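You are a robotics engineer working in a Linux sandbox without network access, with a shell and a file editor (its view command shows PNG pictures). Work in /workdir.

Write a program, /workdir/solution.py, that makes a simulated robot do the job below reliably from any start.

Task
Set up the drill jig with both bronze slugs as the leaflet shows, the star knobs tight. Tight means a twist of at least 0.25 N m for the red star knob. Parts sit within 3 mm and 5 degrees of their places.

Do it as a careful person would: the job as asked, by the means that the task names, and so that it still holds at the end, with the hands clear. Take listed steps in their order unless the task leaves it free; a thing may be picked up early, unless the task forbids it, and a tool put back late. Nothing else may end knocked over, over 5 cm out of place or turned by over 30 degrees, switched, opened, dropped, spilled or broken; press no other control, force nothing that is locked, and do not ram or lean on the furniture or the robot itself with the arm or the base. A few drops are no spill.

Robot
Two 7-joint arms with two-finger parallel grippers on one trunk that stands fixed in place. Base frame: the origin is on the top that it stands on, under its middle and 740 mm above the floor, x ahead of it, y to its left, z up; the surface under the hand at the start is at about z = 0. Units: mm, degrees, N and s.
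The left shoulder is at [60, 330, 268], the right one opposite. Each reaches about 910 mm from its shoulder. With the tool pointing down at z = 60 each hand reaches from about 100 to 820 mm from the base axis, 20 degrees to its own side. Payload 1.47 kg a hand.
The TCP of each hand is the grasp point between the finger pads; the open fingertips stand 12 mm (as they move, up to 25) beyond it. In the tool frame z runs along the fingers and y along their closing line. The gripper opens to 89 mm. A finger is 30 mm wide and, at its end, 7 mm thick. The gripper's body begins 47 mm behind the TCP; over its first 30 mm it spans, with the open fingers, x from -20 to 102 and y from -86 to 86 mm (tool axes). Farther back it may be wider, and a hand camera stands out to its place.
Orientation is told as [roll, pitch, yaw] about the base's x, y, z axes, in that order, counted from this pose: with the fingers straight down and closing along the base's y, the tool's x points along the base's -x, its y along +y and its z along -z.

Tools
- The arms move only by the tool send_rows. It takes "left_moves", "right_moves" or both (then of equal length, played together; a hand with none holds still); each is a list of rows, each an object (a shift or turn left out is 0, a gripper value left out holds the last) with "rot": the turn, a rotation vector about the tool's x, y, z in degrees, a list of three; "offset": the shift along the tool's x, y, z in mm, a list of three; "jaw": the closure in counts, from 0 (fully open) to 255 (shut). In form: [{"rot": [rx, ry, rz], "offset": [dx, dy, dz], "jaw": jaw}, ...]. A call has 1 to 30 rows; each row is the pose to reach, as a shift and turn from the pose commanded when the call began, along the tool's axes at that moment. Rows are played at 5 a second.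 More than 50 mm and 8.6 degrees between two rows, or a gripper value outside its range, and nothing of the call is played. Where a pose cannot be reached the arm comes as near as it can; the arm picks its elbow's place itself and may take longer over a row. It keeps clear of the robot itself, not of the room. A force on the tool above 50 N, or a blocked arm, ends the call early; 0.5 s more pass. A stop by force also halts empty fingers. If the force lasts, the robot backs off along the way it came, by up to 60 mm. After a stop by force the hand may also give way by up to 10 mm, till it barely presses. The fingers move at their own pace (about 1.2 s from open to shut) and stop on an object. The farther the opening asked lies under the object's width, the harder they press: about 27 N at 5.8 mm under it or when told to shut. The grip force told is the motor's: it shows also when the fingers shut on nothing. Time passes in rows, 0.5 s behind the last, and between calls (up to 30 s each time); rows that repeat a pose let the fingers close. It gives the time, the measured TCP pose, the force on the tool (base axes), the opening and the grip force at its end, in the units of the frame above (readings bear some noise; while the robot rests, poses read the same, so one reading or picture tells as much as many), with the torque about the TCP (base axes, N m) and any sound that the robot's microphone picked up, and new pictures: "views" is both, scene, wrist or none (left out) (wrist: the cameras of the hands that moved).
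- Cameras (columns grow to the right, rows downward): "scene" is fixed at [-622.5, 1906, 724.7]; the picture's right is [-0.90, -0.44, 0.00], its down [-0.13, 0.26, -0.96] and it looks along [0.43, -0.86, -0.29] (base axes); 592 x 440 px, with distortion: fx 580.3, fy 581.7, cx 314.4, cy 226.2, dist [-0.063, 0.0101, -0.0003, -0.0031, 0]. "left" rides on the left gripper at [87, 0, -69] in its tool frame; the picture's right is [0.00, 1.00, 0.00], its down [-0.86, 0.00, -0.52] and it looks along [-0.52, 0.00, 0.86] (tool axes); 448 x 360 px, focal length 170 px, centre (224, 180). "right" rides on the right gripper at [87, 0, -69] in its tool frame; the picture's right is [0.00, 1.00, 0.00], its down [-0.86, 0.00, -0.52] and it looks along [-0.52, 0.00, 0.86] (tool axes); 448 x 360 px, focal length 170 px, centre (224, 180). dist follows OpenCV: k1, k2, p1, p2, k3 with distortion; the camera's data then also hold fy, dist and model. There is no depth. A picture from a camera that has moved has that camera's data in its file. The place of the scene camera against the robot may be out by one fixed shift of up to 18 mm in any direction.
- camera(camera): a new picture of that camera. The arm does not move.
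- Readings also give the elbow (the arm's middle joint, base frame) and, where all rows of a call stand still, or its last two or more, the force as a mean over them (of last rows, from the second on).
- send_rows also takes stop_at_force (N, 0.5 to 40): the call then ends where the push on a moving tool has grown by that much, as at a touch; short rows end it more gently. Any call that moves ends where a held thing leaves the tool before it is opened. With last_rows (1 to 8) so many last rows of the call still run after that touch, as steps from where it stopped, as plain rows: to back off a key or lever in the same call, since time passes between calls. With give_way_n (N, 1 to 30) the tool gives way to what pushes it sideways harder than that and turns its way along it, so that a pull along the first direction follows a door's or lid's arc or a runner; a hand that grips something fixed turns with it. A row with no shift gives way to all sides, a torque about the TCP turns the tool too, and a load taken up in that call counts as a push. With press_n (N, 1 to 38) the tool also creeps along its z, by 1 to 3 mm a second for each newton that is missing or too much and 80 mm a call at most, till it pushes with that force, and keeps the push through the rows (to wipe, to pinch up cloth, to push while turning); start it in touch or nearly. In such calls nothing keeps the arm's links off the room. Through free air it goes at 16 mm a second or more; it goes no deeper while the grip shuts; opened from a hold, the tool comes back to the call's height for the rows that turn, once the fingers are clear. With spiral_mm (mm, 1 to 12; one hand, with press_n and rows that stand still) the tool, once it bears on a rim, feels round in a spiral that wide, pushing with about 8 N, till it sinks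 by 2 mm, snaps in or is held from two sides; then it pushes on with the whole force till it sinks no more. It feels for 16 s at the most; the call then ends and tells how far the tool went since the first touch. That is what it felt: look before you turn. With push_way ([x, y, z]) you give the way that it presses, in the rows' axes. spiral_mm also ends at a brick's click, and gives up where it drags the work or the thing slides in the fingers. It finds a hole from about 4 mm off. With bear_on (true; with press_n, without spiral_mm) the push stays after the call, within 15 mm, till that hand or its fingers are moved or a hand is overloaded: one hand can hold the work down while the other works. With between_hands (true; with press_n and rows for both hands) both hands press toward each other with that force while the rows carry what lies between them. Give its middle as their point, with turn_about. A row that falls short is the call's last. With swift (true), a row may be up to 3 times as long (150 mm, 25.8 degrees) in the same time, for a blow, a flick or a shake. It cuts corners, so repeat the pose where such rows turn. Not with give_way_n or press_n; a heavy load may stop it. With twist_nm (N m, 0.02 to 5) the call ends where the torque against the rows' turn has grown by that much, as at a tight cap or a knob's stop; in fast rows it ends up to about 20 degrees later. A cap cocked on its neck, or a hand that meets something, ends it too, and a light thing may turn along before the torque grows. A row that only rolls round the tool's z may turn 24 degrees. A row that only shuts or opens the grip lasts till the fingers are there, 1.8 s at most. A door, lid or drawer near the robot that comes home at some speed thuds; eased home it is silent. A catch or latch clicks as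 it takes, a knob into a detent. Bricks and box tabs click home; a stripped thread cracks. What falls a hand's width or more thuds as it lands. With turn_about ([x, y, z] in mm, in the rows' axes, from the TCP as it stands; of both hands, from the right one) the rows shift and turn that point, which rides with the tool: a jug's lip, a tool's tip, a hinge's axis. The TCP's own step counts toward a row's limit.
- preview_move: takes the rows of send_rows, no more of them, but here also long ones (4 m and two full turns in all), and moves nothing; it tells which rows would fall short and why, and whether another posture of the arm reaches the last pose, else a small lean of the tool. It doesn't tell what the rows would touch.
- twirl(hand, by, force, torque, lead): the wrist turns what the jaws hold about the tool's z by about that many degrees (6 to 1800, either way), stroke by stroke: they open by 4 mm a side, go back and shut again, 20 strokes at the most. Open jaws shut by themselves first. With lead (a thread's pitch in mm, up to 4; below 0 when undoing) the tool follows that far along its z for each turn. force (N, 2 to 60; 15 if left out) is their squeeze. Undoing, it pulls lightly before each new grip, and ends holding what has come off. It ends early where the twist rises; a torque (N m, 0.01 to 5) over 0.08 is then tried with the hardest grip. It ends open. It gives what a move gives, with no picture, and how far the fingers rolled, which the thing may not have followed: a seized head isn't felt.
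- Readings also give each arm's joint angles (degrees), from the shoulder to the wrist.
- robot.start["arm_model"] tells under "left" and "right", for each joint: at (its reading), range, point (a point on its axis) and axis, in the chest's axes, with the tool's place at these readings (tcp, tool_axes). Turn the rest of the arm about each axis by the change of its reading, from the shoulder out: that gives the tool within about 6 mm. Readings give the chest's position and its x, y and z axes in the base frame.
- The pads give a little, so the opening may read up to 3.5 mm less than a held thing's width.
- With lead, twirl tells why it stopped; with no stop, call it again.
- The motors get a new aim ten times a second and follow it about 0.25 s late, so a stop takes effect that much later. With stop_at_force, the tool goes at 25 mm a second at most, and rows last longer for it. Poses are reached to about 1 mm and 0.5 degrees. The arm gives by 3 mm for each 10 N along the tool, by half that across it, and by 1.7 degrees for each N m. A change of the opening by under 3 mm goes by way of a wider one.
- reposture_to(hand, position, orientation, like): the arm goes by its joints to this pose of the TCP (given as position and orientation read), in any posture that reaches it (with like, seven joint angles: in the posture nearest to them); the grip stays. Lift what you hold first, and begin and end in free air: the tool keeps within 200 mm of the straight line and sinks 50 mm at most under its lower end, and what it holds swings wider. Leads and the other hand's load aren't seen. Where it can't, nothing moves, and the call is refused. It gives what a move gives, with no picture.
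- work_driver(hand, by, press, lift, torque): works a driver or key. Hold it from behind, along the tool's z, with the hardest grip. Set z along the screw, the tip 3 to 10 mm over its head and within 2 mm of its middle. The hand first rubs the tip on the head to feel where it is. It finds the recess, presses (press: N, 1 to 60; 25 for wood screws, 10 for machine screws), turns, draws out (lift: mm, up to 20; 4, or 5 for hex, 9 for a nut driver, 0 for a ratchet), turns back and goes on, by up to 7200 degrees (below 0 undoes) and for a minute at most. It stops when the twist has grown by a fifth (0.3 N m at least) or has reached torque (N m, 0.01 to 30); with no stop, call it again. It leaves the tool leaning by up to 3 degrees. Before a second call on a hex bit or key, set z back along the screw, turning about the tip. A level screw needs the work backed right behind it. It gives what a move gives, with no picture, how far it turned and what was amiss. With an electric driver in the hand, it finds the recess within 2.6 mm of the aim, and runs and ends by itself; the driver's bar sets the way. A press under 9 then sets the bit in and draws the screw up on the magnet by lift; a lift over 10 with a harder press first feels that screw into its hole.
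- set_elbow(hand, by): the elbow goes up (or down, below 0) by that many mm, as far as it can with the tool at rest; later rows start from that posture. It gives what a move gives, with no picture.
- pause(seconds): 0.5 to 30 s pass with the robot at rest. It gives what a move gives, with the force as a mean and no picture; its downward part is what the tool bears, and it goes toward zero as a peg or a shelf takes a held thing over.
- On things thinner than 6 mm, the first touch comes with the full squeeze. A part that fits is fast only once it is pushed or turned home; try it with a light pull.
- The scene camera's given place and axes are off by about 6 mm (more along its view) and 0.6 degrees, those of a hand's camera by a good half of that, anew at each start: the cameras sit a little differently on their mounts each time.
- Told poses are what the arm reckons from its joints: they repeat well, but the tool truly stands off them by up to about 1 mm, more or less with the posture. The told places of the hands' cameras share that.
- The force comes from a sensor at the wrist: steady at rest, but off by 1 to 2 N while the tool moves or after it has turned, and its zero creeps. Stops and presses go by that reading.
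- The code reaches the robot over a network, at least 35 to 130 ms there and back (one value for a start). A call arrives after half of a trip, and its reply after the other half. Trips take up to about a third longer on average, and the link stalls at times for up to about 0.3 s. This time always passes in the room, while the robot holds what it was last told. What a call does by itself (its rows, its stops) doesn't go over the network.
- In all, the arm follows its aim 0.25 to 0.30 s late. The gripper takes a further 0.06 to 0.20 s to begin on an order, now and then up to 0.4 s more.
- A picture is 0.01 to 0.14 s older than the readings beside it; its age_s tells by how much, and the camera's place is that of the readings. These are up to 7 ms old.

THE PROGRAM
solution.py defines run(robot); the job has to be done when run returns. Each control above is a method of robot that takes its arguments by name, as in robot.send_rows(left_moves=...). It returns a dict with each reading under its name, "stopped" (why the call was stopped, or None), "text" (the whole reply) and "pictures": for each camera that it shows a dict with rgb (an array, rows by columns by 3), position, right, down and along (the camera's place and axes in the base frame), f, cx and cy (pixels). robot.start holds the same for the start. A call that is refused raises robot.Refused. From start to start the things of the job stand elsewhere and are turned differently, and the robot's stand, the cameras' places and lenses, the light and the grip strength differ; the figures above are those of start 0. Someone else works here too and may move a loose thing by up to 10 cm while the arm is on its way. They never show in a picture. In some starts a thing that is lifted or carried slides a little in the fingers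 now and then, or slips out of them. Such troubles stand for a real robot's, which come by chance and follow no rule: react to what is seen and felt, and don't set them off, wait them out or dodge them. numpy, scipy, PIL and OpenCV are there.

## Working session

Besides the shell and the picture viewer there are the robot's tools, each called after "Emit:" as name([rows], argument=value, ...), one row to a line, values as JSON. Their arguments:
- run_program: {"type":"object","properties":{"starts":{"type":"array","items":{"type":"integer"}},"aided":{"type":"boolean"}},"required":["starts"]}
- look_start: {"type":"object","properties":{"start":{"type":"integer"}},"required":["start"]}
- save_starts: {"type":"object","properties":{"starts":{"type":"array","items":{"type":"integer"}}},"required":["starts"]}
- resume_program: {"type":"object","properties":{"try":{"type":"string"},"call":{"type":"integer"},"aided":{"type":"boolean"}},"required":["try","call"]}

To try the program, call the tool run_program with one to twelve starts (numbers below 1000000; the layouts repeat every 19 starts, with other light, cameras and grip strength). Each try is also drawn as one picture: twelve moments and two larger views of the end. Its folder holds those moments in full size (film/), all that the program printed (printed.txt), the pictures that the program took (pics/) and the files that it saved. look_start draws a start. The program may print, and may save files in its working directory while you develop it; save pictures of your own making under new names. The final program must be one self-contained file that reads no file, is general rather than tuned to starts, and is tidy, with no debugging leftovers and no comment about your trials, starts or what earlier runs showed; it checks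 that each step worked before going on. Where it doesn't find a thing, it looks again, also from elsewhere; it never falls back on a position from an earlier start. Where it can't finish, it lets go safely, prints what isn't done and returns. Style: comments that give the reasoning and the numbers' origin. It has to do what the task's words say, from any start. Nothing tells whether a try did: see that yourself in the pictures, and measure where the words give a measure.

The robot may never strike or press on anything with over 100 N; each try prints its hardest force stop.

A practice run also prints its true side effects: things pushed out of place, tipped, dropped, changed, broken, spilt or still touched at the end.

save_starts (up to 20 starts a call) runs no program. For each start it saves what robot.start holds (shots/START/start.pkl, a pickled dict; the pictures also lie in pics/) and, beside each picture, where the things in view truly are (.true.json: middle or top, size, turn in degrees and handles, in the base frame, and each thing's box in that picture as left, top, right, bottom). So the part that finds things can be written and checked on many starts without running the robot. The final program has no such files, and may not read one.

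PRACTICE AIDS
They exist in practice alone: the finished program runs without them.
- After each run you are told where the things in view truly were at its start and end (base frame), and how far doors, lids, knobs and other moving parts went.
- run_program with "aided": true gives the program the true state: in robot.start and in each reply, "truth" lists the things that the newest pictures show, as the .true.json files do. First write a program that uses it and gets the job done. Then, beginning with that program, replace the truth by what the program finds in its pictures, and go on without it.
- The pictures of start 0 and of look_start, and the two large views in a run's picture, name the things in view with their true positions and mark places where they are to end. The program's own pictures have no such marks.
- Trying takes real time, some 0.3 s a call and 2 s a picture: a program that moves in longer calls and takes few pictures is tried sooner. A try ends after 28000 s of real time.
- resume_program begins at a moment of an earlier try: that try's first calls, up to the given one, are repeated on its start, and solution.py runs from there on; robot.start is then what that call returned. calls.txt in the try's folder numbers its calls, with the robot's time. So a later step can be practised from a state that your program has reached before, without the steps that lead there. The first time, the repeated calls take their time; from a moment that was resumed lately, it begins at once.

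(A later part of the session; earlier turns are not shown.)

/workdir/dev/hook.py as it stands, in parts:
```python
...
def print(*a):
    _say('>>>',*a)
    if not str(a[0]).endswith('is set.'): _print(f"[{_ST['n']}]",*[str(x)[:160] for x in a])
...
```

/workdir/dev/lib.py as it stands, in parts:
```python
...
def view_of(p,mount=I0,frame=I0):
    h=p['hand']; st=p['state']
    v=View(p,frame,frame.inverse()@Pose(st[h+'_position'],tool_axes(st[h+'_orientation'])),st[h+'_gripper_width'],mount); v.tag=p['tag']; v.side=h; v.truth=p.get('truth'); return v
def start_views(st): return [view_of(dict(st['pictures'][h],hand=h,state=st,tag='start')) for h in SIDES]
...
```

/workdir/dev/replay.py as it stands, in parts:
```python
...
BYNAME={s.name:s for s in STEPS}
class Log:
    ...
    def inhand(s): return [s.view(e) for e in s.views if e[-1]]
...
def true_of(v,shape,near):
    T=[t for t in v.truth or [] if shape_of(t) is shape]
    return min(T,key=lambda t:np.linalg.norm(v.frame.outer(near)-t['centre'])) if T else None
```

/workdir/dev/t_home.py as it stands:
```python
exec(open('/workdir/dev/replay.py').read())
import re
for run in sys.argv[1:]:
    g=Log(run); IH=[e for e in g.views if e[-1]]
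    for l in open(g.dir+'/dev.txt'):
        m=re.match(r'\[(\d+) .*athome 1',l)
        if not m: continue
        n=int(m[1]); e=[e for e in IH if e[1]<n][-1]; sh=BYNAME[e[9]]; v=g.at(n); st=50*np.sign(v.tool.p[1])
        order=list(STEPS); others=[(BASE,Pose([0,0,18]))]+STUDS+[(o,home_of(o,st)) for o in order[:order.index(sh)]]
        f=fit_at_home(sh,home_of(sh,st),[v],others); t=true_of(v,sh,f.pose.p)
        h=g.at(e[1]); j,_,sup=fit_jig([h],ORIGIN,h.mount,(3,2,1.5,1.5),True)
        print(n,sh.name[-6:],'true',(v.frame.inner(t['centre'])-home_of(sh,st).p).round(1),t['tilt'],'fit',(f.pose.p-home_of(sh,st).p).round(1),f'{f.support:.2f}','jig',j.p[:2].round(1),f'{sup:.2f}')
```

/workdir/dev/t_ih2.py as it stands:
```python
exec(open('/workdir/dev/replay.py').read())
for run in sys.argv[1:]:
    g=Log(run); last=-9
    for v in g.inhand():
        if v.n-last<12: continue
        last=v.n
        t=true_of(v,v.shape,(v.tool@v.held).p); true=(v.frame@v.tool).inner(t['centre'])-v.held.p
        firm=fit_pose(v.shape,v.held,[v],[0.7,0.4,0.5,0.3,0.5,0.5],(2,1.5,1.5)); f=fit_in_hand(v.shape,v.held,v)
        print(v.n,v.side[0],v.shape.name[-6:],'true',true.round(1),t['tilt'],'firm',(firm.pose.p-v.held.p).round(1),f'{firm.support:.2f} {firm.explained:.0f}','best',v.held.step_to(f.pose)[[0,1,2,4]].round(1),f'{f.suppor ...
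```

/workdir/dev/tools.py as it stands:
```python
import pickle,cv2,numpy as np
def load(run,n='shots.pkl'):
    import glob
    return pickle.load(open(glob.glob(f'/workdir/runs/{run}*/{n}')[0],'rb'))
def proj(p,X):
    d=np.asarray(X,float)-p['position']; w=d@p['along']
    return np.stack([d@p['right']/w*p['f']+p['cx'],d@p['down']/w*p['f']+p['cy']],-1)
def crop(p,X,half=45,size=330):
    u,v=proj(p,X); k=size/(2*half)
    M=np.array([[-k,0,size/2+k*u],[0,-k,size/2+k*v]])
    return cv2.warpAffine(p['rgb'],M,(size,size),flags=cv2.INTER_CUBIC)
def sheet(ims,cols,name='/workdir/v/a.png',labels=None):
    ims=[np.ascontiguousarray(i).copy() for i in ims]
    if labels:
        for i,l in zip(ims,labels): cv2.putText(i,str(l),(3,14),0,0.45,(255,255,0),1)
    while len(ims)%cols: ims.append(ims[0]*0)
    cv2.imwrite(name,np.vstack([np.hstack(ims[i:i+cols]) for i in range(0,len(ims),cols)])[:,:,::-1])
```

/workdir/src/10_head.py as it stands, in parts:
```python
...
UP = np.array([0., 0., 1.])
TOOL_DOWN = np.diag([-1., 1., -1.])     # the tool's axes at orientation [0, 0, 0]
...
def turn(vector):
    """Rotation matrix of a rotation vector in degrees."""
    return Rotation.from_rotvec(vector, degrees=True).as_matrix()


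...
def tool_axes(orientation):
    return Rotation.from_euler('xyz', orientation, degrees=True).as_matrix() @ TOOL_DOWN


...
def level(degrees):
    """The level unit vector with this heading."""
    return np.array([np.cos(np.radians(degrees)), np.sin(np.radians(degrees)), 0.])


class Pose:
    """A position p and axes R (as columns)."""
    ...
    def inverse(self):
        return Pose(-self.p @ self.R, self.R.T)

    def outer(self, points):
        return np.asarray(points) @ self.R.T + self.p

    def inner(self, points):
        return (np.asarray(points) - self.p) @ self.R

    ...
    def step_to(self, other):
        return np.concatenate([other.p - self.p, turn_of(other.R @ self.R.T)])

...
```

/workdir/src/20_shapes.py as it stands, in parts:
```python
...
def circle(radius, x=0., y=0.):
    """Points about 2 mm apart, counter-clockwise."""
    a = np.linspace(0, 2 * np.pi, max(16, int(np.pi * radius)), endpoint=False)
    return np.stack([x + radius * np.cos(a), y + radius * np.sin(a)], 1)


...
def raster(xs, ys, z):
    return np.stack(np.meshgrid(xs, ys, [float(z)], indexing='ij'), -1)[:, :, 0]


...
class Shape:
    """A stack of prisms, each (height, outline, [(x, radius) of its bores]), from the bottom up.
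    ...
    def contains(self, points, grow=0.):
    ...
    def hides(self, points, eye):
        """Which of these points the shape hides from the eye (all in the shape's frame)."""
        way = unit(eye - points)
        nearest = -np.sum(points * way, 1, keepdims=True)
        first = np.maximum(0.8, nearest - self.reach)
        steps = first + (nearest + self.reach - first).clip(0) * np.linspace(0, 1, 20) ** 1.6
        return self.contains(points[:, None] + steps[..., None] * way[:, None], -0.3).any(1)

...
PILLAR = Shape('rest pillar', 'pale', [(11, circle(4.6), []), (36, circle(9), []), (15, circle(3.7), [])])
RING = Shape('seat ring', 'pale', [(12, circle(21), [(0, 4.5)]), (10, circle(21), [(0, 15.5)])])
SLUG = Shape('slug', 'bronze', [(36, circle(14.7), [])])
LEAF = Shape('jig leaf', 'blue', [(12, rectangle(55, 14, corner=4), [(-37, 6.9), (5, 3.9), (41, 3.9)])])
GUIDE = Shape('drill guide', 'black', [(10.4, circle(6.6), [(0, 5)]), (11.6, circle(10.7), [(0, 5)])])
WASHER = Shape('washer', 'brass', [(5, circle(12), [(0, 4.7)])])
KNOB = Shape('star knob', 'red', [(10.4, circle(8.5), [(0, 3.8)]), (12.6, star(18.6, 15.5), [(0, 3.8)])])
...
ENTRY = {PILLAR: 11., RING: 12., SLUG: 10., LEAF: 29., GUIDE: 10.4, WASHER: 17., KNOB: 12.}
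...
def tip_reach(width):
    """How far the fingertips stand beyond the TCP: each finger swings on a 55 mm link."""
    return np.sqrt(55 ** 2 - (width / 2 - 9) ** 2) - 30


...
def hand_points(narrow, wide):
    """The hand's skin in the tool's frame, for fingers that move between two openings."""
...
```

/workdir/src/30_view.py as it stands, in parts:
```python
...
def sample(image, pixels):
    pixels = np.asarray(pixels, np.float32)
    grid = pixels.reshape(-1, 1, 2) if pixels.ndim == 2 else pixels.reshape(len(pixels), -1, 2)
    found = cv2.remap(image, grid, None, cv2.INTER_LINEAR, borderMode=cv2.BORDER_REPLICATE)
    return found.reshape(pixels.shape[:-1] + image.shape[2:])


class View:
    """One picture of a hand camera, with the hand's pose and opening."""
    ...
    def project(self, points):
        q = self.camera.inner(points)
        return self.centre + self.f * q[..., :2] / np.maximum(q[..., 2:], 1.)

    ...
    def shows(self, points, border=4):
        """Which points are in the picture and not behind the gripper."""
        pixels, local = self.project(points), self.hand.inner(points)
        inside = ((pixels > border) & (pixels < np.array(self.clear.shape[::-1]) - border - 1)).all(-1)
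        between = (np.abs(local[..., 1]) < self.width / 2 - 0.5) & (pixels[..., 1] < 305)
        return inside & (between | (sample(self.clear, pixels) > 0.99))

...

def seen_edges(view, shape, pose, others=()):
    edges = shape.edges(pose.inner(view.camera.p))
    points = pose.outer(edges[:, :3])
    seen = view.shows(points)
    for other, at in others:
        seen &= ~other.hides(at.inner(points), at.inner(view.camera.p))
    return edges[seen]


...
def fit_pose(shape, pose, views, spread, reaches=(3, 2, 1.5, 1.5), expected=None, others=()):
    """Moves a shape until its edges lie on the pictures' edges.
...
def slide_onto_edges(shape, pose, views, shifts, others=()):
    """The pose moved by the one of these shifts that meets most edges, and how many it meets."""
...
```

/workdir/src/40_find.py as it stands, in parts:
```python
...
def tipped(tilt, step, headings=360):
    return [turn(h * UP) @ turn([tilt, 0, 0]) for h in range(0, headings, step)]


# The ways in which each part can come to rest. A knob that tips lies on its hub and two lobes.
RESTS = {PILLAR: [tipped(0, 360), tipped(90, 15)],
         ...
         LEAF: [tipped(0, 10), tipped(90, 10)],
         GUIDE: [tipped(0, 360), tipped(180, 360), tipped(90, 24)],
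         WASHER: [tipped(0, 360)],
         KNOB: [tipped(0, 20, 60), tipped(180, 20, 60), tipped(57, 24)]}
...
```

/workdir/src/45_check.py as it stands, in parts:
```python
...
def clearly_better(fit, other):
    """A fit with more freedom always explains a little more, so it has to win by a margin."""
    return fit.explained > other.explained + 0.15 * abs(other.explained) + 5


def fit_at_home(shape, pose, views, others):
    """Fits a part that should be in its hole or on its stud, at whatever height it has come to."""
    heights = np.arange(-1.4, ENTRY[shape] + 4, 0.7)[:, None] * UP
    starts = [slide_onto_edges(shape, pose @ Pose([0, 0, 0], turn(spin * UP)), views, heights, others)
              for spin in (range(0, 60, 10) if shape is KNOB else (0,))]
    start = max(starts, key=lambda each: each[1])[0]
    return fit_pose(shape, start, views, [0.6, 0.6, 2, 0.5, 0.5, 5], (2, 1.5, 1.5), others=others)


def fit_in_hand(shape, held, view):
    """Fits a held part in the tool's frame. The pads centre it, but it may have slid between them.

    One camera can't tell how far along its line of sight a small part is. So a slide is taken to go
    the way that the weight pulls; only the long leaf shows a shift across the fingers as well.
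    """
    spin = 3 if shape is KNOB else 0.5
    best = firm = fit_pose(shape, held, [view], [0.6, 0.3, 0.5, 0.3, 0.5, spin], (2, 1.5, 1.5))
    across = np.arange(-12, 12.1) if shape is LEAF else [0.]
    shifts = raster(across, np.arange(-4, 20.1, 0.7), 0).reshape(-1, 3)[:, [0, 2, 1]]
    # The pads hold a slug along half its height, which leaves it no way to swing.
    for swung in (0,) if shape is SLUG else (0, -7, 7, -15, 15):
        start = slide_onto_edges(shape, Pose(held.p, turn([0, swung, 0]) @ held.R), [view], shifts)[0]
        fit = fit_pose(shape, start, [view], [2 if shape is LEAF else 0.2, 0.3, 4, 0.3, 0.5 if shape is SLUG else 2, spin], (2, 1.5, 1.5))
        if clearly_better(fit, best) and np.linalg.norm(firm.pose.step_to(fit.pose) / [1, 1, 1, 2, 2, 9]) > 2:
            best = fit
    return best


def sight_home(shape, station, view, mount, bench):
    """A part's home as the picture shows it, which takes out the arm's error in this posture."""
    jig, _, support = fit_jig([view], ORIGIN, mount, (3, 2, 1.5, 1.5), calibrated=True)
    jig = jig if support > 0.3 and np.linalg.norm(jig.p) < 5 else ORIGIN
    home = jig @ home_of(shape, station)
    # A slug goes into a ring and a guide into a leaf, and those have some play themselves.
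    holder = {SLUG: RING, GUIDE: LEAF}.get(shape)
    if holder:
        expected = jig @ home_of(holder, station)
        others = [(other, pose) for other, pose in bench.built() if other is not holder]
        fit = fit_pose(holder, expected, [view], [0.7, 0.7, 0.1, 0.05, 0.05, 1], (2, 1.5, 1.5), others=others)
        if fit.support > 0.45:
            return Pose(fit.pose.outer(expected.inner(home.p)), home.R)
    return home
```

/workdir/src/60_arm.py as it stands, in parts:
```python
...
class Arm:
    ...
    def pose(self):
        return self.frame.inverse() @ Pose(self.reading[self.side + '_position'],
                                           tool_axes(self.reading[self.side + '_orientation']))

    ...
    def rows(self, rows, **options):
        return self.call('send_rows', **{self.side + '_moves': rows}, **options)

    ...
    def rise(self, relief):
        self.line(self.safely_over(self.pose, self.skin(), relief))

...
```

Emit:
run_program(starts=[60])

```text
start 60: the program ran to its end; ended at 42 s after 188 calls; force stops 0; side effects: none; picture: runs/012_start60/film.png
truly, at the start (base frame, mm): white seat ring middle [87.0, 174.0, 11.0], turned -58.0 degrees; bronze slug middle [145.0, 11.0, 18.0], turned 119.0 degrees; rest pillar middle [140.0, -93.0, 31.0], turned -61.0 degrees; blue jig leaf middle [469.0, 259.0, 18.0], turned 9.0 degrees; black drill guide middle [396.0, 240.0, 19.0], turned -128.0 degrees; thick washer middle [255.0, 105.0, 18.0], turned -90.0 degrees; white seat ring middle [165.0, -164.0, 11.0], turned -162.0 degrees; bronze slug middle [301.0, -87.0, 26.0], turned -169.0 degrees; rest pillar middle [346.0, -203.0, 39.0], turned 174.0 degrees; blue jig leaf middle [457.0, -374.0, 14.0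], turned -94.0 degrees; black drill guide middle [321.0, -423.0, 19.0], turned -114.0 degrees; thick washer middle [255.0, -245.0, 18.0], turned -90.0 degrees; red star knob middle [253.0, -31.0, 20.0], turned 78.0 degrees; red star knob middle [211.0, -332.0, 20.0], turned -174.0 degrees; jig base middle [410.0, -70.0, 51.0], turned -90.0 degrees; jig kit board middle [370.0, -70.0, 10.0], turned -90.0 degrees
truly, at the end (base frame, mm): white seat ring middle [87.0, 174.0, 11.0], turned -58.0 degrees; bronze slug middle [145.0, 11.0, 18.0], turned 119.0 degrees; rest pillar middle [140.0, -93.0, 31.0], turned -61.0 degrees; blue jig leaf middle [469.0, 259.0, 18.0], turned 9.0 degrees; black drill guide middle [396.0, 240.0, 19.0], turned -128.0 degrees; thick washer middle [255.0, 105.0, 18.0], turned -90.0 degrees; white seat ring middle [165.0, -164.0, 11.0], turned -162.0 degrees; bronze slug middle [301.0, -87.0, 26.0], turned -169.0 degrees; rest pillar middle [346.0, -203.0, 39.0], turned 174.0 degrees; blue jig leaf middle [457.0, -374.0, 14.0], turned -94.0 degrees; black drill guide middle [321.0, -423.0, 19.0], turned -114.0 degrees; thick washer middle [255.0, -245.0, 18.0], turned -90.0 degrees; red star knob middle [253.0, -31.0, 20.0], turned 78.0 degrees; red star knob middle [211.0, -332.0, 20.0], turned -174.0 degrees; jig kit board middle [370.0, -70.0, 10.0], turned -90.0 degrees; jig base middle [410.0, -70.0, 51.0], turned -90.0 degrees
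```

```bash
cd /workdir; cat runs/012_start60/dev.txt | cut -c1-1200; python3 - <<'E'
import pickle,re
out=pickle.load(open('runs/012_start60/prev.pkl','rb'))
D=[260]+list(range(190,59,-10)); res={}
for b,y,s,z,t in out:
    m=re.findall(r'row (\d+): ([^;)]*)',t)
    res.setdefault((b,y,s),[]).append(f"{D[int(m[0][0])-1]}{'' if 'other arm' in m[0][1] else '*'+m[0][1][:22]}" if m else t[:30])
for k,v in res.items(): print(k,v)
E
```

```text
right hand would fall short: row 1, 2, 3, 4, 5, 6, 7, 8, 9, 10, 11, 12, 13, 14, 15 (row 1: the arm would meet the robot's body; short by 15.0 mm and 5.0 degrees; no clear posture reaches the last pose from here)
(-90, 60, 0) ['260*the arm would meet the', '260*the arm would meet the', '190*the arm would meet the', '190*the arm would meet the', '180*the arm would meet the']
(-90, 60, -20) ['260*the arm would meet the', '260*the arm would meet the', '260*the arm would meet the', '190*the arm would meet the', '190*the arm would meet the']
(-90, 60, 20) ['190*the arm would meet the', '190*the arm would meet the', '190*the arm would meet the', '190*the arm would meet the', '190*the arm would meet the']
(-90, 120, 0) ['260*the arm would meet the', '110*the arm would meet the', '110', '120', '120']
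(-90, 120, -20) ['260*the arm would meet the', '260*the arm would meet the', '260*the arm would meet the', '100', '100']
(-90, 120, 20) ['260*the arm would meet the', '160', '160', '160', '190']
(-90, 180, 0) ['260*the arm would meet the', '140*the arm would meet the', '140*the arm would meet the', '150', '130']
(-90, 180, -20) ['260*the arm would meet the', '140*the arm would meet the', '140*the arm would meet the', '150', '140']
(-90, 180, 20) ['260*the arm would meet the', '140*the arm would meet the', '140*the arm would meet the', '140', '130']
(-90, 240, 0) ['140*the arm would meet the', '140*the arm would meet the', '150', '160', '140']
(-90, 240, -20) ['180', '170', '170', '170', '160']
(-90, 240, 20) ['260*the arm would meet the', '260*the arm would meet the', '120', '130', '130']
(-60, 60, 0) ['140*the arm would meet the', '140*the arm would meet the', '140*the arm would meet the', '130*the arm would meet the', '130*the arm would meet the']
(-60, 60, -20) ['130*the arm would meet the', '130*the arm would meet the', '130*the arm would meet the', '120*the arm would meet the', '120']
(-60, 60, 20) ['150*the arm would meet the', '140', '140', '150', '140']
(-60, 120, 0) ['110', '120*the arm would meet the', '120', '130', '120']
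(-60, 120, -20) ['80*the arm would meet the', '80*the arm would meet the', '80', '100', '90']
(-60, 120, 20) ['190', '190', '190', '190', '180']
(-60, 180, 0) ['140*the arm would meet the', '130*the arm would meet the', '130*the arm would meet the', '120', '120']
(-60, 180, -20) ['120*the arm would meet the', '120*the arm would meet the', '110*the arm would meet the', '110', '120']
(-60, 180, 20) ['160*the arm would meet the', '150*the arm would meet the', '150', '140', '140']
(-60, 240, 0) ['120*the arm would meet the', '120*the arm would meet the', '120', '130', '120']
(-60, 240, -20) ['150*the arm would meet the', '140*the arm would meet the', '140', '150', '140']
(-60, 240, 20) ['110*the arm would meet the', '120*the arm would meet the', '110*the arm would meet the', '110*the arm would meet the', '120']
(-30, 60, 0) ['160*the arm would meet the', '150*the arm would meet the', '150*the arm would meet the', '140', '130']
(-30, 60, -20) ['150*the arm would meet the', '140*the arm would meet the', '140*the arm would meet the', '140', '130']
(-30, 60, 20) ['160*the arm would meet the', '150*the arm would meet the', '140*the arm would meet the', '130*joint 7 at its end (1 ', '190*joint 7 at its end (1 ']
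(-30, 120, 0) ['120*the arm would meet the', '120*the arm would meet the', '120', '110', '110']
(-30, 120, -20) ['100*the arm would meet the', '100*the arm would meet the', '90', '90', '100']
(-30, 120, 20) ['170', '160', '180', '180', '170']
(-30, 180, 0) ['110*the arm would meet the', '120*the arm would meet the', '120', '120', '120']
(-30, 180, -20) ['110*the arm would meet the', '110*the arm would meet the', '100*the arm would meet the', '100*the arm would meet the', '90']
(-30, 180, 20) ['180', '170', '170', '170', '160']
(-30, 240, 0) ['160*the arm would meet the', '150*the arm would meet the', '150*the arm would meet the', '140', '130']
(-30, 240, -20) ['160*the arm would meet the', '150*the arm would meet the', '140*the arm would meet the', '130', '170*the arm is stretched']
(-30, 240, 20) ['150*the arm would meet the', '140*the arm would meet the', '140*the arm would meet the', '140', '130']
```

```bash
cd /workdir; cat > dev/t_x.py <<'E'
exec(open('/workdir/dev/lib.py').read())
import re
out=pickle.load(open('runs/012_start60/prev.pkl','rb'))
D=[260]+list(range(190,59,-10)); S=hand_points(89,89); rows=[]
for b,y,s,z,t in out:
    m=re.findall(r'row (\d+): ([^;)]*); short by ([\d.]+)',t)
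    if not m or 'meet' not in m[0][1]: continue
    k=int(m[0][0])-1; d=D[k]+float(m[0][2]); Rm=turn(y*UP)@turn([0,s,0])@TOOL_DOWN
    P=Pose(np.array([60,330,z])+d*level(b),Rm); X=P.outer(S); r=np.linalg.norm(X[:,:2]-[60,330],axis=1); i=r.argmin()
    r0=np.linalg.norm(X[:,:2],axis=1); j=r0.argmin()
    rows.append((r[i],b,y,s,z,d,'other' if 'other' in m[0][1] else 'body',S[i].round(),X[i,2].round(),r0[j].round(),X[j].round()))
for kind in ('other','body'):
    v=np.array([r[0] for r in rows if r[6]==kind and r[0]<125]); print(kind,len(v),np.percentile(v,[0,10,50,75,90,100]).round())
for r in sorted(rows,key=lambda r:-r[0])[:60]: print(round(r[0]),*r[1:])
E
python3 dev/t_x.py
```

```text
other 86 [42. 47. 58. 66. 76. 94.]
body 70 [ 48.  52.  64.  73.  79. 124.]
258 -90 120 -20 30 298.0 body [-23. -90. -44.] 79.0 2.0 [-2.  0. 65.]
245 -90 60 -20 30 284.0 body [-15.  52.  12.] 24.0 1.0 [ 1.  0. 63.]
236 -90 60 -20 70 275.0 body [-15.  52.  12.] 64.0 4.0 [ -3.   1. 157.]
235 -90 120 -20 70 274.0 body [-15. -52.  12.] 64.0 2.0 [  0.  -2. 148.]
234 -90 120 0 30 296.0 body [ -40.  -58. -150.] 180.0 1.0 [ 0. -1. 80.]
229 -90 60 -20 110 268.0 body [-15.  52.  12.] 104.0 2.0 [  1.  -2. 226.]
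224 -90 120 -20 110 263.0 body [-15. -52.  12.] 104.0 1.0 [ -1.  -0. 165.]
221 -90 60 -20 170 260.0 body [-15.  52.  12.] 164.0 3.0 [ -1.   3. 297.]
214 -90 60 0 30 275.0 body [ -40.   58. -150.] 180.0 5.0 [ -1.   5. 160.]
204 -90 60 0 70 265.0 body [ -40.   58. -150.] 220.0 2.0 [  2.   1. 200.]
198 -90 240 20 30 284.0 body [105. -28. -44.] 107.0 3.0 [ -2.   2. 102.]
194 -90 60 -20 260 232.0 body [-15.  52.  12.] 254.0 3.0 [  3.  -1. 357.]
185 -90 180 20 30 274.0 body [ 15. -90. -44.] 77.0 2.0 [  0.  -2. 155.]
184 -90 180 -20 30 273.0 body [-15. -90. -44.] 77.0 42.0 [42.  5. 24.]
180 -90 240 20 70 266.0 body [105. -28. -44.] 147.0 1.0 [  1.   0. 186.]
180 -90 180 0 30 269.0 body [  0. -90. -80.] 110.0 20.0 [ 20.   3. 180.]
172 -90 120 20 30 296.0 body [ -35.  -30. -290.] 290.0 0.0 [-0.  0. 76.]
154 -90 60 0 110 215.0 body [ -40.   58. -150.] 260.0 25.0 [ 16.  19. 240.]
147 -90 60 0 170 207.0 body [ -40.   58. -150.] 320.0 32.0 [ 16.  27. 300.]
133 -90 60 20 30 256.0 body [ -35.   30. -290.] 290.0 11.0 [  2.  11. 107.]
131 -90 60 0 260 191.0 body [ -40.   58. -150.] 410.0 45.0 [ 24.  39. 390.]
124 -90 60 20 70 247.0 body [ -35.   30. -290.] 330.0 18.0 [ 10.  15. 147.]
122 -90 60 20 110 244.0 body [ -35.   30. -290.] 370.0 21.0 [ 10.  18. 187.]
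115 -90 60 20 170 237.0 body [ -35.   30. -290.] 430.0 27.0 [ 10.  25. 247.]
94 -60 120 -20 170 104.0 other [-40.   6. -80.] 259.0 164.0 [ 59. 153. 237.]
91 -90 60 20 260 212.0 body [ -23.   40. -290.] 525.0 49.0 [ 26.  41. 337.]
89 -60 120 0 170 135.0 other [ -46.    0. -290.] 460.0 161.0 [ 61. 148. 250.]
86 -60 120 -20 260 96.0 other [-40.   6. -80.] 349.0 169.0 [ 55. 160. 327.]
85 -30 180 -20 70 119.0 body [-15. -52.  12.] 64.0 239.0 [156. 181. 119.]
83 -60 120 0 260 129.0 other [ -46.    0. -290.] 550.0 164.0 [ 58. 154. 340.]
82 -30 180 -20 30 115.0 body [-15. -52.  12.] 24.0 239.0 [153. 183.  79.]
81 -60 120 -20 110 91.0 other [-40.   6. -80.] 199.0 172.0 [ 52. 164. 177.]
79 -60 120 -20 30 89.0 body [-40.  -6. -80.] 119.0 174.0 [ 51. 166.  97.]
79 -60 120 -20 70 89.0 body [-40.  -6. -80.] 159.0 174.0 [ 51. 166. 137.]
78 -90 120 -20 260 111.0 other [-15. -52.  12.] 254.0 125.0 [ 54. 113. 387.]
78 -60 120 0 70 124.0 body [ -46.    0. -290.] 360.0 168.0 [ 56. 158. 150.]
78 -60 120 0 110 124.0 other [ -46.    0. -290.] 400.0 168.0 [ 56. 158. 190.]
77 -30 120 -20 70 110.0 body [-15.  52.  12.] 64.0 214.0 [102. 188. 137.]
77 -30 120 -20 260 110.0 other [-15.  52.  12.] 254.0 214.0 [102. 188. 327.]
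77 -90 120 20 260 197.0 other [ -23.  -40. -290.] 525.0 84.0 [-14.  83. 309.]
77 -30 240 -20 30 166.0 body [-15. -90. -44.] 77.0 298.0 [150. 257.  24.]
77 -30 60 20 30 166.0 body [ 15.  90. -44.] 77.0 234.0 [138. 189. 107.]
77 -30 240 0 30 166.0 body [  0. -90. -80.] 110.0 275.0 [181. 207. 320.]
77 -30 60 0 30 166.0 body [  0.  90. -80.] 110.0 212.0 [127. 170. 160.]
75 -90 120 -20 170 108.0 other [-15. -52.  12.] 164.0 128.0 [ 54. 116. 297.]
74 -60 120 0 30 120.0 other [ -46.    0. -290.] 320.0 170.0 [ 54. 161. 110.]
74 -90 120 0 260 131.0 other [ -40.  -58. -150.] 410.0 129.0 [ 88.  94. 390.]
74 -30 180 -20 110 106.0 body [-15. -52.  12.] 104.0 237.0 [145. 188. 159.]
74 -30 180 -20 170 106.0 body [-15. -52.  12.] 164.0 237.0 [145. 188. 219.]
73 -90 120 0 170 130.0 other [ -40.  -58. -150.] 320.0 130.0 [ 88.  95. 300.]
73 -30 180 0 170 130.0 other [ -40.  -58. -150.] 320.0 231.0 [150. 176. 250.]
73 -30 120 -20 30 105.0 body [-15.  52.  12.] 24.0 214.0 [ 98. 190.  97.]
73 -30 60 -20 30 162.0 body [-15.  90. -44.] 77.0 174.0 [104. 139. 116.]
73 -30 240 20 30 162.0 body [ 15. -90. -44.] 77.0 179.0 [117. 136. 288.]
72 -60 60 -20 30 141.0 body [-23.  90. -44.] 79.0 102.0 [ 51.  89. 116.]
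71 -30 120 20 110 191.0 other [ -23.   40. -290.] 375.0 238.0 [151. 184. 159.]
71 -60 60 -20 110 140.0 body [-23.  90. -44.] 159.0 103.0 [ 50.  89. 196.]
69 -30 180 0 260 126.0 other [ -40.  -58. -150.] 410.0 230.0 [146. 178. 340.]
69 -30 120 0 30 126.0 body [ -40.   58. -150.] 180.0 227.0 [103. 202. 110.]
69 -30 120 0 70 126.0 body [ -40.   58. -150.] 220.0 227.0 [103. 202. 150.]
```

```bash
cd /workdir; python3 - <<'E'
def sub(p,a,b):
    s=open(p).read(); assert s.count(a)==1,(p,a,s.count(a)); open(p,'w').write(s.replace(a,b))
sub('src/40_find.py',"""# The ways in which each part can come to rest. A knob that tips lies on its hub and two lobes.""",
"""# The ways in which each part can come to rest. A knob that tips lies on its hub and two lobes,
# and a guide on its head alone or on its head and its shank.""")
sub('src/40_find.py',"tipped(180, 360), tipped(90, 24)],\n         WASHER","tipped(180, 360), tipped(90, 24), tipped(69, 24)],\n         WASHER")
sub('src/45_check.py',open('src/45_check.py').read().split('def fit_at_home')[1].split('def sight_home')[0],
'''(shape, pose, views, others):
    """Fits a part that should be in its hole or on its stud, at whatever height it has come to."""
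    play = (-1.5, 0, 1.5) if shape is GUIDE else (0,)       # it moves with its leaf, which has play too
    shifts = np.array(list(itertools.product(play, play, np.arange(-1.4, ENTRY[shape] + 4, 0.7))))
    starts = [slide_onto_edges(shape, pose @ Pose([0, 0, 0], turn(spin * UP)), views, shifts, others)
              for spin in (range(0, 60, 10) if shape is KNOB else (0,))]
    start = max(starts, key=lambda each: each[1])[0]
    fit = fit_pose(shape, start, views, [0.6, 0.6, 2, 0.5, 0.5, 5], (2, 1.5, 1.5), others=others)
    # The jig is full of edges that could pass for a part's, so its top has to have the right colour too.
    fit.colour = top_colour(shape, fit.pose, views, others)
    fit.sureness = fit.support * (1 if shape.material == 'pale' else min(1, fit.colour / 0.5))
    return fit


def top_colour(shape, pose, views, others):
    """How well the colour of what shows of a standing part's top suits its material."""
    span = np.arange(-shape.radius, shape.radius, 2)
    points = raster(span, span, shape.height / 2).reshape(-1, 3)
    points, suits = pose.outer(points[shape.contains(points - 0.1 * UP, -1.2)]), [[0.]]
    for view in views:
        seen = points[in_sight(view, points, others)]
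        suits += [sample(view.colours[shape.material], view.project(seen))] if len(seen) else []
    return np.concatenate(suits).mean()


def fit_in_hand(shape, held, view):
    """Fits a held part in the tool's frame. The pads centre it, but it may have slid between them.

    One camera can't tell how far along its line of sight a small part is. So it is taken to swing
    about the pads' hold and to slide along its axis; only the long leaf shows a shift across too.
    """
    spin = 3 if shape is KNOB else 0.5
    best = firm = fit_pose(shape, held, [view], [0.6, 0.3, 0.5, 0.3, 0.5, spin], (2, 1.5, 1.5))
    pivot = UP * (tip_reach(view.width) + held.p[2] - shape.widest[1]) / 2
    for swung in (0, -7, 7, -15, 15):
        R = turn([0, swung, 0])
        # The pads hold a slug along half its height, so it swings only once it has slid.
        slides = np.arange(4 if swung and shape is SLUG else -4, 25, 0.7)
        shifts = raster(np.arange(-12, 12.1) if shape is LEAF else [0.], slides, 0).reshape(-1, 3)[:, [0, 2, 1]]
        start = slide_onto_edges(shape, Pose(pivot + R @ (held.p - pivot), R @ held.R), [view], shifts @ R.T)[0]
        spread = [2 if shape is LEAF else 0.2, 0.3, 4, 0.3, 0.5 if shape is SLUG else 2, spin]
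        fit = fit_pose(shape, start, [view], spread, (2, 1.5, 1.5))
        if clearly_better(fit, best) and np.linalg.norm(firm.pose.step_to(fit.pose) / [1, 1, 1, 2, 2, 9]) > 2:
            best = fit
    return best


''')
sub('src/30_view.py','''def seen_edges(view, shape, pose, others=()):
    edges = shape.edges(pose.inner(view.camera.p))
    points = pose.outer(edges[:, :3])
    seen = view.shows(points)
    for other, at in others:
        seen &= ~other.hides(at.inner(points), at.inner(view.camera.p))
    return edges[seen]
''','''def in_sight(view, points, others):
    """Which points show in the view past the others, which are shapes with their poses."""
    seen = view.shows(points)
    for other, at in others:
        seen &= ~other.hides(at.inner(points), at.inner(view.camera.p))
    return seen


def seen_edges(view, shape, pose, others=()):
    edges = shape.edges(pose.inner(view.camera.p))
    return edges[in_sight(view, pose.outer(edges[:, :3]), others)]
''')
sub('dev/t_home.py',"f'{f.support:.2f}','jig'","f'{f.support:.2f} col {f.colour:.2f} sure {f.sureness:.2f}','jig'")
sub('dev/lib.py',"""    v=View(p,frame,frame.inverse()@Pose(st[h+'_position'],tool_axes(st[h+'_orientation'])),st[h+'_gripper_width'],mount);""",
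"""    hand=Pose(st[h+'_position'],tool_axes(st[h+'_orientation'])); eye=hand.inverse()@Pose(p['position'],Rotation.from_matrix(np.column_stack([p['right'],p['down'],p['along']])).as_matrix())
    v=View(p,frame.inverse()@hand,st[h+'_gripper_width'],eye,mount);""")
E
python3 dev/t_home.py 010_start41 011_start58 011_start60 010_start39| cut -c1-110 | grep -v recal;  python3 dev/t_ih2.py 011_start58 011_start60 010_start39 010_start41 | awk '{print}' | grep -v "best \[[ -]*0\.[0-9]* *[ -]*0\.[0-9]* *[ -]*0\.[0-9]* "
```

```text
97 pillar true [14.4  1.1 11. ] 0 fit [ 0.2 -0.3 -2.2] 0.50 col 0.80 sure 0.50 jig [ 0.  -0.1] 0.75
139 pillar true [ 65.5 -18.8 -31. ] 90 fit [-0.1  0.1  3.6] 0.28 col 0.44 sure 0.28 jig [0.2 0. ] 0.74
170 pillar true [0.4 0.1 0. ] 0 fit [-0.1  0.3 -0.1] 0.71 col 0.79 sure 0.71 jig [0.4 0.4] 0.75
255 pillar true [0.3 0.1 0. ] 0 fit [-0.  -0.3 -0.2] 0.75 col 0.79 sure 0.75 jig [ 0.  -0.1] 0.76
290 t ring true [ 1.  -0.6  0. ] 0 fit [-0.2  0.2 -2. ] 0.73 col 0.90 sure 0.73 jig [ 0.2 -0.1] 0.67
379 t ring true [ 0.3 -0.1  0. ] 0 fit [-0.  -0.3 -1. ] 0.84 col 0.92 sure 0.84 jig [-0.2 -0.5] 0.67
401 slug true [ 0.3 -0.1  0. ] 0 fit [ 0.1 -0.2 -0.4] 0.69 col 0.99 sure 0.69 jig [-0.  -0.3] 0.69
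423 slug true [ 1.4 -0.1  0. ] 0 fit [ 0.3 -0.5 -0.9] 0.80 col 0.99 sure 0.80 jig [ 0.4 -0.6] 0.64
448 g leaf true [0.4 1.  0. ] 0 fit [0.1 0.3 0. ] 0.78 col 0.98 sure 0.78 jig [-0.   0.1] 0.64
484 g leaf true [ 0.  -1.7  0. ] 0 fit [ 1.2 -0.9  0.5] 0.91 col 0.97 sure 0.91 jig [0.7 0.1] 0.56
504  guide true [ 0.  -0.6 -0.6] 0 fit [ 0.2 -0.  -1.1] 0.76 col 0.93 sure 0.76 jig [0.1 0.1] 0.55
532  guide true [10.4  3.9 10.4] 0 fit [ 1.3  0.2 -0.3] 0.57 col 0.96 sure 0.57 jig [ 0.1 -0.3] 0.58
560  guide true [ 0.4 -2.1 -0.6] 0 fit [ 1.4 -1.9  1.1] 0.65 col 0.90 sure 0.65 jig [-0. -0.] 0.52
657  guide true [ 9.4  2.9 10.4] 0 fit [ 1.6 -1.6 -1.2] 0.50 col 0.95 sure 0.50 jig [ 0.5 -0.8] 0.58
679 washer true [12.3  5.   7.5] 47 fit [ 0.1 -0.3 -0.9] 0.24 col 0.49 sure 0.24 jig [0.7 0. ] 0.62
707 washer true [12.3  4.   7.5] 48 fit [ 0.  -0.2 -0.6] 0.28 col 0.48 sure 0.27 jig [ 0.5 -0. ] 0.62
735 washer true [13.3  1.   8.5] 51 fit [-0.  -0.  -1.3] 0.24 col 0.54 sure 0.24 jig [0.1 0.3] 0.57
786 washer true [ 1.  -0.7 -0.5] 0 fit [ 0.8  0.2 -0.3] 0.83 col 0.90 sure 0.83 jig [0.1 0.2] 0.62
916 washer true [15.3  6.  -0.5] 0 fit [ 0.1 -0.1 13.7] 0.21 col 0.02 sure 0.01 jig [ 0.1 -0. ] 0.63
100 pillar true [ 0.   0.4 -0. ] 0 fit [-0.1 -0.2 -0.5] 0.73 col 0.80 sure 0.73 jig [0.7 0.4] 0.74
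121 pillar true [ 0.   0.4 -0. ] 0 fit [-0.  -0.2 -0.8] 0.74 col 0.80 sure 0.74 jig [ 0.5 -0.2] 0.66
142 t ring true [ 0.   0.4 -0. ] 0 fit [-0.3  0.2 -1.7] 0.83 col 0.94 sure 0.83 jig [0.1 0.1] 0.63
178 t ring true [-0.7  0.3  0. ] 0 fit [-0.3 -0.1 -0.3] 0.74 col 0.95 sure 0.74 jig [-0.5 -0.4] 0.70
198 slug true [0.4 0.3 0. ] 0 fit [ 0.1  0.3 -0.7] 0.71 col 0.99 sure 0.71 jig [-0.2 -0. ] 0.71
218 slug true [-0.7 -0.7  0. ] 0 fit [-0.3 -0.4 -0.6] 0.67 col 0.98 sure 0.67 jig [-0.4 -0.3] 0.66
239 g leaf true [-0.7  0.3  0. ] 0 fit [-0.2 -0.2  0.1] 0.86 col 0.97 sure 0.86 jig [-0.1 -0.3] 0.68
260 g leaf true [-0.6  0.3  0. ] 0 fit [-0.2 -0.2 -0.2] 0.88 col 0.97 sure 0.88 jig [0.  0.1] 0.54
306  guide true [ 0.3 -0.7 -0.6] 0 fit [ 1.3 -1.4  1.6] 0.72 col 0.81 sure 0.72 jig [-0.4 -0.3] 0.58
354  guide true [ 0.4 -0.7 -0.6] 0 fit [ 1.3 -1.5  1.5] 0.74 col 0.79 sure 0.74 jig [-0.5  0.2] 0.50
374 washer true [ 0.4  0.3 -0.5] 0 fit [-0.1 -0.1 -1.1] 0.91 col 0.88 sure 0.91 jig [ 0.1 -0. ] 0.65
394 washer true [ 0.3  0.3 -0.5] 0 fit [-0.1 -0.1 -0.9] 0.89 col 0.92 sure 0.89 jig [ 0.  -0.1] 0.66
429 r knob true [ 0.   0.4 -0.5] 0 fit [ 0.1  0.1 -0.2] 0.87 col 0.99 sure 0.87 jig [0.3 0.2] 0.58
469 r knob true [-0.7  0.3 -0.5] 0 fit [-0.3 -0.   0.1] 0.89 col 0.99 sure 0.89 jig [-0.3 -0.2] 0.65
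101 pillar true [-0.2 -0.1  0. ] 0 fit [ 0.  -0.1  0.6] 0.66 col 0.79 sure 0.66 jig [ 0.2 -0.5] 0.71
126 pillar true [-0.3 -0.1  0. ] 0 fit [-0.2  0.4 -0.3] 0.71 col 0.79 sure 0.71 jig [0.3 0.2] 0.73
176 t ring true [1.  0.9 0. ] 0 fit [-0.4 -0.2  0. ] 0.68 col 0.98 sure 0.68 jig [-0.3 -0.4] 0.60
98 pillar true [-0.   0.8 -0. ] 0 fit [-0.1  0.1 -0. ] 0.81 col 0.80 sure 0.81 jig [0.3 0.2] 0.74
124 pillar true [-0.4 -0.2 -0. ] 0 fit [-0.   0.1  0.4] 0.76 col 0.80 sure 0.76 jig [0.2 0.1] 0.76
156 t ring true [-0.  -0.5 -0. ] 0 fit [-0.5 -0.6 -0.7] 0.66 col 0.90 sure 0.66 jig [-0.3 -0.5] 0.58
182 t ring true [-0.3 -0.5 -0. ] 0 fit [-0.4 -0.4 -1.1] 0.76 col 0.90 sure 0.76 jig [-0.7  0.1] 0.67
204 slug true [-0.3 -0.5 -0. ] 0 fit [-0.3 -0.4 -0.6] 0.75 col 0.99 sure 0.75 jig [-0.8  0.1] 0.70
227 slug true [-0.   0.5 -0. ] 0 fit [-0.2  0.1 -0.2] 0.74 col 0.99 sure 0.74 jig [-0.2 -0.7] 0.60
251 g leaf true [-0.  -1.4 -0. ] 0 fit [-0.3 -1.5 -0.7] 0.73 col 0.96 sure 0.73 jig [0.3 0.1] 0.61
285 g leaf true [  1.9 -51.4 -36. ] 180 fit [ 0.  -0.2 -2.3] 0.19 col 0.00 sure 0.00 jig [ 0.2 -0.1] 0.48
168 l t ring true [-0.7 -0.   4.2] 0 firm [ 0.   0.1 -0.1] 0.27 -11 best [-0.1  0.2  4.6 -0.2] 0.72 69
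115 r pillar true [-3.8  0.2 20.3] 6 firm [ 0.1 -0.   0.1] 0.25 -7 best [-2.9 -0.2 18.5 -6.8] 0.75 41
recal right [410.22  30.37   0.  ] 0.78
recal left [410.15  30.44   0.  ] 0.67
217 l slug true [-1.4 -0.2 -0.4] 0 firm [-0.3  0.3 -0.2] 0.49 13 best [-1.6  0.5  1.  -6.9] 0.55 20
recal right [409.64 -69.98   0.  ] 0.78
recal left [409.99 -69.35   0.  ] 0.72
280 l t ring true [ 1.4 -0.1  1.1] 0 firm [ 0.4 -0.   0.5] 0.62 55 best [-1.2 -0.1  3.1 -2.1] 0.78 86
369 r t ring true [ 2.3 -0.4 -1.2] 0 firm [ 1.  -0.   0.6] 0.66 60 best [ 0.1 -0.1  2.2 -1.7] 0.75 77
471 l g leaf true [ 2.3 -0.6  4.6] 2 firm [-0.3 -0.4 -0. ] 0.31 -4 best [ 1.1 -0.1  4.5 -1.1] 0.90 104
650 r  guide true [ 2.1 -0.1  0.4] 0 firm [ 1.  -0.1  0.3] 0.60 20 best [ 0.  -0.2  2.4  1.4] 0.70 28
700 r washer true [ 1.6 -0.3 -2.6] 29 firm [-0.2 -0.  -0.1] 0.42 6 best [  0.6  -0.1  -3.1 -15.3] 0.62 19
728 r washer true [ 1.4  0.2 -4.1] 33 firm [0.1 0.1 0. ] 0.38 3 best [ 0.  -0.  -3.6 -0.8] 0.53 15
```

```bash
cd /workdir; python3 - <<'E'
def sub(p,a,b):
    s=open(p).read(); assert s.count(a)==1,(p,a,s.count(a)); open(p,'w').write(s.replace(a,b))
sub('src/45_check.py',"""    play = (-1.5, 0, 1.5) if shape is GUIDE else (0,)       # it moves with its leaf, which has play too
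""","""    # A guide has its leaf's play on top of its own; it takes two views to tell that from a rise.
    play = (-1.5, 0, 1.5) if shape is GUIDE and len(views) > 1 else (0,)
""")
E
cat > dev/t_x.py <<'E'
exec(open('/workdir/dev/replay.py').read())
g=Log('011_start58')
for r in (10.7,11,11.3):
  for bore in (4.5,5,5.5):
    sh=Shape('drill guide', 'black', [(10.4, circle(6.6), [(0, bore)]), (11.6, circle(r), [(0, bore)])]); o=[]
    for n in (299,347):
        v=g.at(n,True); f=fit_pose(sh,v.held,[v],[0.6,0.3,0.5,0.3,0.5,0.5],(2,1.5,1.5)); o.append(f.support)
    for ns,p in (((262,264),(-27,266,19)),((289,291),(-197.3,-26,19)),((337,339),(-7.6,173.2,19))):
        V=[g.view(e) for e in g.views if ns[1]-4<=e[1]<=ns[1]][-2:]
        f=fit_pose(sh,Pose(p),V,[3,3,0.4,0.3,0.3,20],(2,1.5,1.5)); o.append(f.support)
    print(r,bore,np.round(o,2))
for r in (14.4,14.7,15,15.3):
    sh=Shape('slug', 'bronze', [(36, circle(r), [])]); o=[]
    for n in (191,211):
        v=g.at(n,True); f=fit_pose(sh,v.held,[v],[0.6,0.3,0.5,0.3,0.5,0.5],(2,1.5,1.5)); o.append(f.support)
    print(r,np.round(o,2))
for r in (20.4,20.7,21,21.3):
  for bore in (15,15.5,16):
    sh=Shape('seat ring', 'pale', [(12, circle(r), [(0, 4.5)]), (10, circle(r), [(0, bore)])]); o=[]
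    for gg,n in ((g,135),(Log('011_start60'),169)):
        v=gg.at(n,True); f=fit_pose(sh,v.held,[v],[0.6,0.3,0.5,0.3,0.5,0.5],(2,1.5,1.5)); o.append(f.support)
    print(r,bore,np.round(o,2))
print([ (t['name'],t['size']) for t in g.calls[14][4]['truth'] or g.at(76).truth])
E
python3 dev/t_x.py
```

```text
10.7 4.5 [0.54 0.58 0.79 0.76 0.78]
10.7 5 [0.6  0.65 0.85 0.83 0.84]
10.7 5.5 [0.7  0.72 0.88 0.86 0.86]
11 4.5 [0.54 0.54 0.75 0.71 0.75]
11 5 [0.59 0.6  0.81 0.77 0.8 ]
11 5.5 [0.64 0.65 0.84 0.82 0.83]
11.3 4.5 [0.52 0.54 0.64 0.62 0.66]
11.3 5 [0.54 0.56 0.7  0.69 0.71]
11.3 5.5 [0.54 0.57 0.75 0.74 0.75]
14.4 [0.86 0.84]
14.7 [0.82 0.82]
15 [0.71 0.52]
15.3 [0.61 0.48]
20.4 15 [0.68 0.7 ]
20.4 15.5 [0.71 0.72]
20.4 16 [0.72 0.7 ]
20.7 15 [0.67 0.66]
20.7 15.5 [0.71 0.68]
20.7 16 [0.73 0.68]
21 15 [0.61 0.58]
21 15.5 [0.64 0.59]
21 16 [0.69 0.6 ]
21.3 15 [0.5  0.52]
21.3 15.5 [0.55 0.54]
21.3 16 [0.57 0.54]
[('white seat ring', [42.0, 42.0, 22.0]), ('bronze slug', [30.0, 30.0, 36.0]), ('rest pillar', [18.0, 18.0, 62.0]), ('blue jig leaf', [28.0, 110.0, 12.0]), ('black drill guide', [22.0, 22.0, 22.0]), ('thick washer', [24.0, 24.0, 5.0]), ('white seat ring', [42.0, 42.0, 22.0]), ('bronze slug', [30.0, 30.0, 36.0]), ('rest pillar', [18.0, 18.0, 62.0]), ('blue jig leaf', [28.0, 110.0, 12.0]), ('black drill guide', [22.0, 22.0, 22.0]), ('thick washer', [24.0, 24.0, 5.0]), ('red star knob', [37.0, 32.0, 23.0]), ('red star knob', [37.0, 32.0, 23.0]), ('jig base', [200.0, 130.0, 85.0]), ('jig kit board', [800.0, 320.0, 20.0])]
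```

```bash
cd /workdir; cat > dev/t_x.py <<'E'
exec(open('/workdir/dev/replay.py').read())
import re
G=[Log('011_start58'),Log('011_start60')]
cases={}
for g in G:
    for v in g.inhand():
        t=true_of(v,v.shape,(v.tool@v.held).p); true=(v.frame@v.tool).inner(t['centre'])
        if np.linalg.norm(true-v.held.p)<3: cases.setdefault(v.shape,[]).append(('h',[v],v.held))
    for l in open(g.dir+'/dev.txt'):
        m=re.match(r'\[(\d+) .*inspected \w+ (.*) \[([^\]]*)\] 0 true',l)
        if m and BYNAME[m[2]] not in (LEAF,KNOB):
            n=int(m[1]); V=[g.view(e) for e in g.views if e[1]<=n][-2:]
            cases.setdefault(BYNAME[m[2]],[]).append(('c',V,Pose(eval('['+m[3]+']'))))
def ev(sh,new):
    S={'h':[],'c':[]}; dz=[]
    for k,V,p in cases[sh]:
        f=fit_pose(new,p,V,[0.6,0.3,0.5,0.3,0.5,0.5] if k=='h' else [3,3,0.4,0.3,0.3,20],(2,1.5,1.5)); S[k].append(f.support)
        if k=='h': dz.append(fit_pose(new,f.pose,V,[5,0.3,5,0.3,0.5,0.5],(1.5,)*6).pose.p[2]-p.p[2])
    return f"h {np.mean(S['h']):.2f} c {np.mean(S['c']):.2f} dz {np.round(dz,1)}"
for r in (20.3,20.6,21):
  for b in (15.5,16,16.4): print('ring',r,b,ev(RING,Shape('','',[(12,circle(r),[(0,4.5)]),(10,circle(r),[(0,b)])])))
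for r in (14.2,14.45,14.7): print('slug',r,ev(SLUG,Shape('','',[(36,circle(r),[])])))
for r in (10.3,10.5,10.7):
  for b in (5.5,5.9,6.3): print('guide',r,b,ev(GUIDE,Shape('','',[(10.4,circle(6.6),[(0,b)]),(11.6,circle(r),[(0,b)])])))
for r in (8.5,8.75,9):
  for t in (3.4,3.7): print('pillar',r,t,ev(PILLAR,Shape('','',[(11,circle(4.6),[]),(36,circle(r),[]),(15,circle(t),[])])))
for r in (11.6,12):
  for b in (4.4,4.7,5): print('washer',r,b,ev(WASHER,Shape('','',[(5,circle(r),[(0,b)])])))
E
python3 dev/t_x.py
```

```text
ring 20.3 15.5 h 0.72 c 0.69 dz [-0.6 -0.1]
ring 20.3 16 h 0.71 c 0.63 dz [-0.4  0. ]
ring 20.3 16.4 h 0.65 c 0.57 dz [-0.3  0.5]
ring 20.6 15.5 h 0.71 c 0.75 dz [0.4 1. ]
ring 20.6 16 h 0.71 c 0.69 dz [0.4 0.8]
ring 20.6 16.4 h 0.66 c 0.63 dz [0.7 1.2]
ring 21 15.5 h 0.62 c 0.79 dz [1.7 2.5]
ring 21 16 h 0.64 c 0.73 dz [1.6 2.2]
ring 21 16.4 h 0.60 c 0.67 dz [1.7 2.2]
slug 14.2 h 0.78 c 0.84 dz [-0.4 -0.9]
slug 14.45 h 0.86 c 0.90 dz [0.5 0.2]
slug 14.7 h 0.82 c 0.90 dz [1.4 1. ]
guide 10.3 5.5 h 0.80 c 0.82 dz [0.3 1. ]
guide 10.3 5.9 h 0.79 c 0.81 dz [0.6 1.2]
guide 10.3 6.3 h 0.73 c 0.71 dz [1.  1.4]
guide 10.5 5.5 h 0.76 c 0.85 dz [1.5 1.8]
guide 10.5 5.9 h 0.76 c 0.84 dz [1.7 2. ]
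guide 10.5 6.3 h 0.69 c 0.73 dz [2.1 2.3]
guide 10.7 5.5 h 0.71 c 0.86 dz [2.1 0.9]
guide 10.7 5.9 h 0.70 c 0.84 dz [2.3 2.4]
guide 10.7 6.3 h 0.64 c 0.74 dz [2.8 2.9]
pillar 8.5 3.4 h 0.62 c 0.55 dz [-0.2 -0.4 -0.6]
pillar 8.5 3.7 h 0.61 c 0.53 dz [ 0.4 -1.2 -1.3]
pillar 8.75 3.4 h 0.62 c 0.57 dz [ 0.2 -0.1 -0.1]
pillar 8.75 3.7 h 0.63 c 0.55 dz [ 0.7 -0.3 -0.5]
pillar 9 3.4 h 0.66 c 0.57 dz [0.6 0.4 0.4]
pillar 9 3.7 h 0.67 c 0.55 dz [ 1.2  0.2 -0.5]
washer 11.6 4.4 h 0.89 c 0.81 dz [-0.3  0.1]
washer 11.6 4.7 h 0.90 c 0.80 dz [-0.1  0.4]
washer 11.6 5 h 0.85 c 0.78 dz [-0.1  0.3]
washer 12 4.4 h 0.84 c 0.83 dz [1.8 2.4]
washer 12 4.7 h 0.85 c 0.82 dz [2.  2.7]
washer 12 5 h 0.80 c 0.80 dz [2.1 2.7]
```

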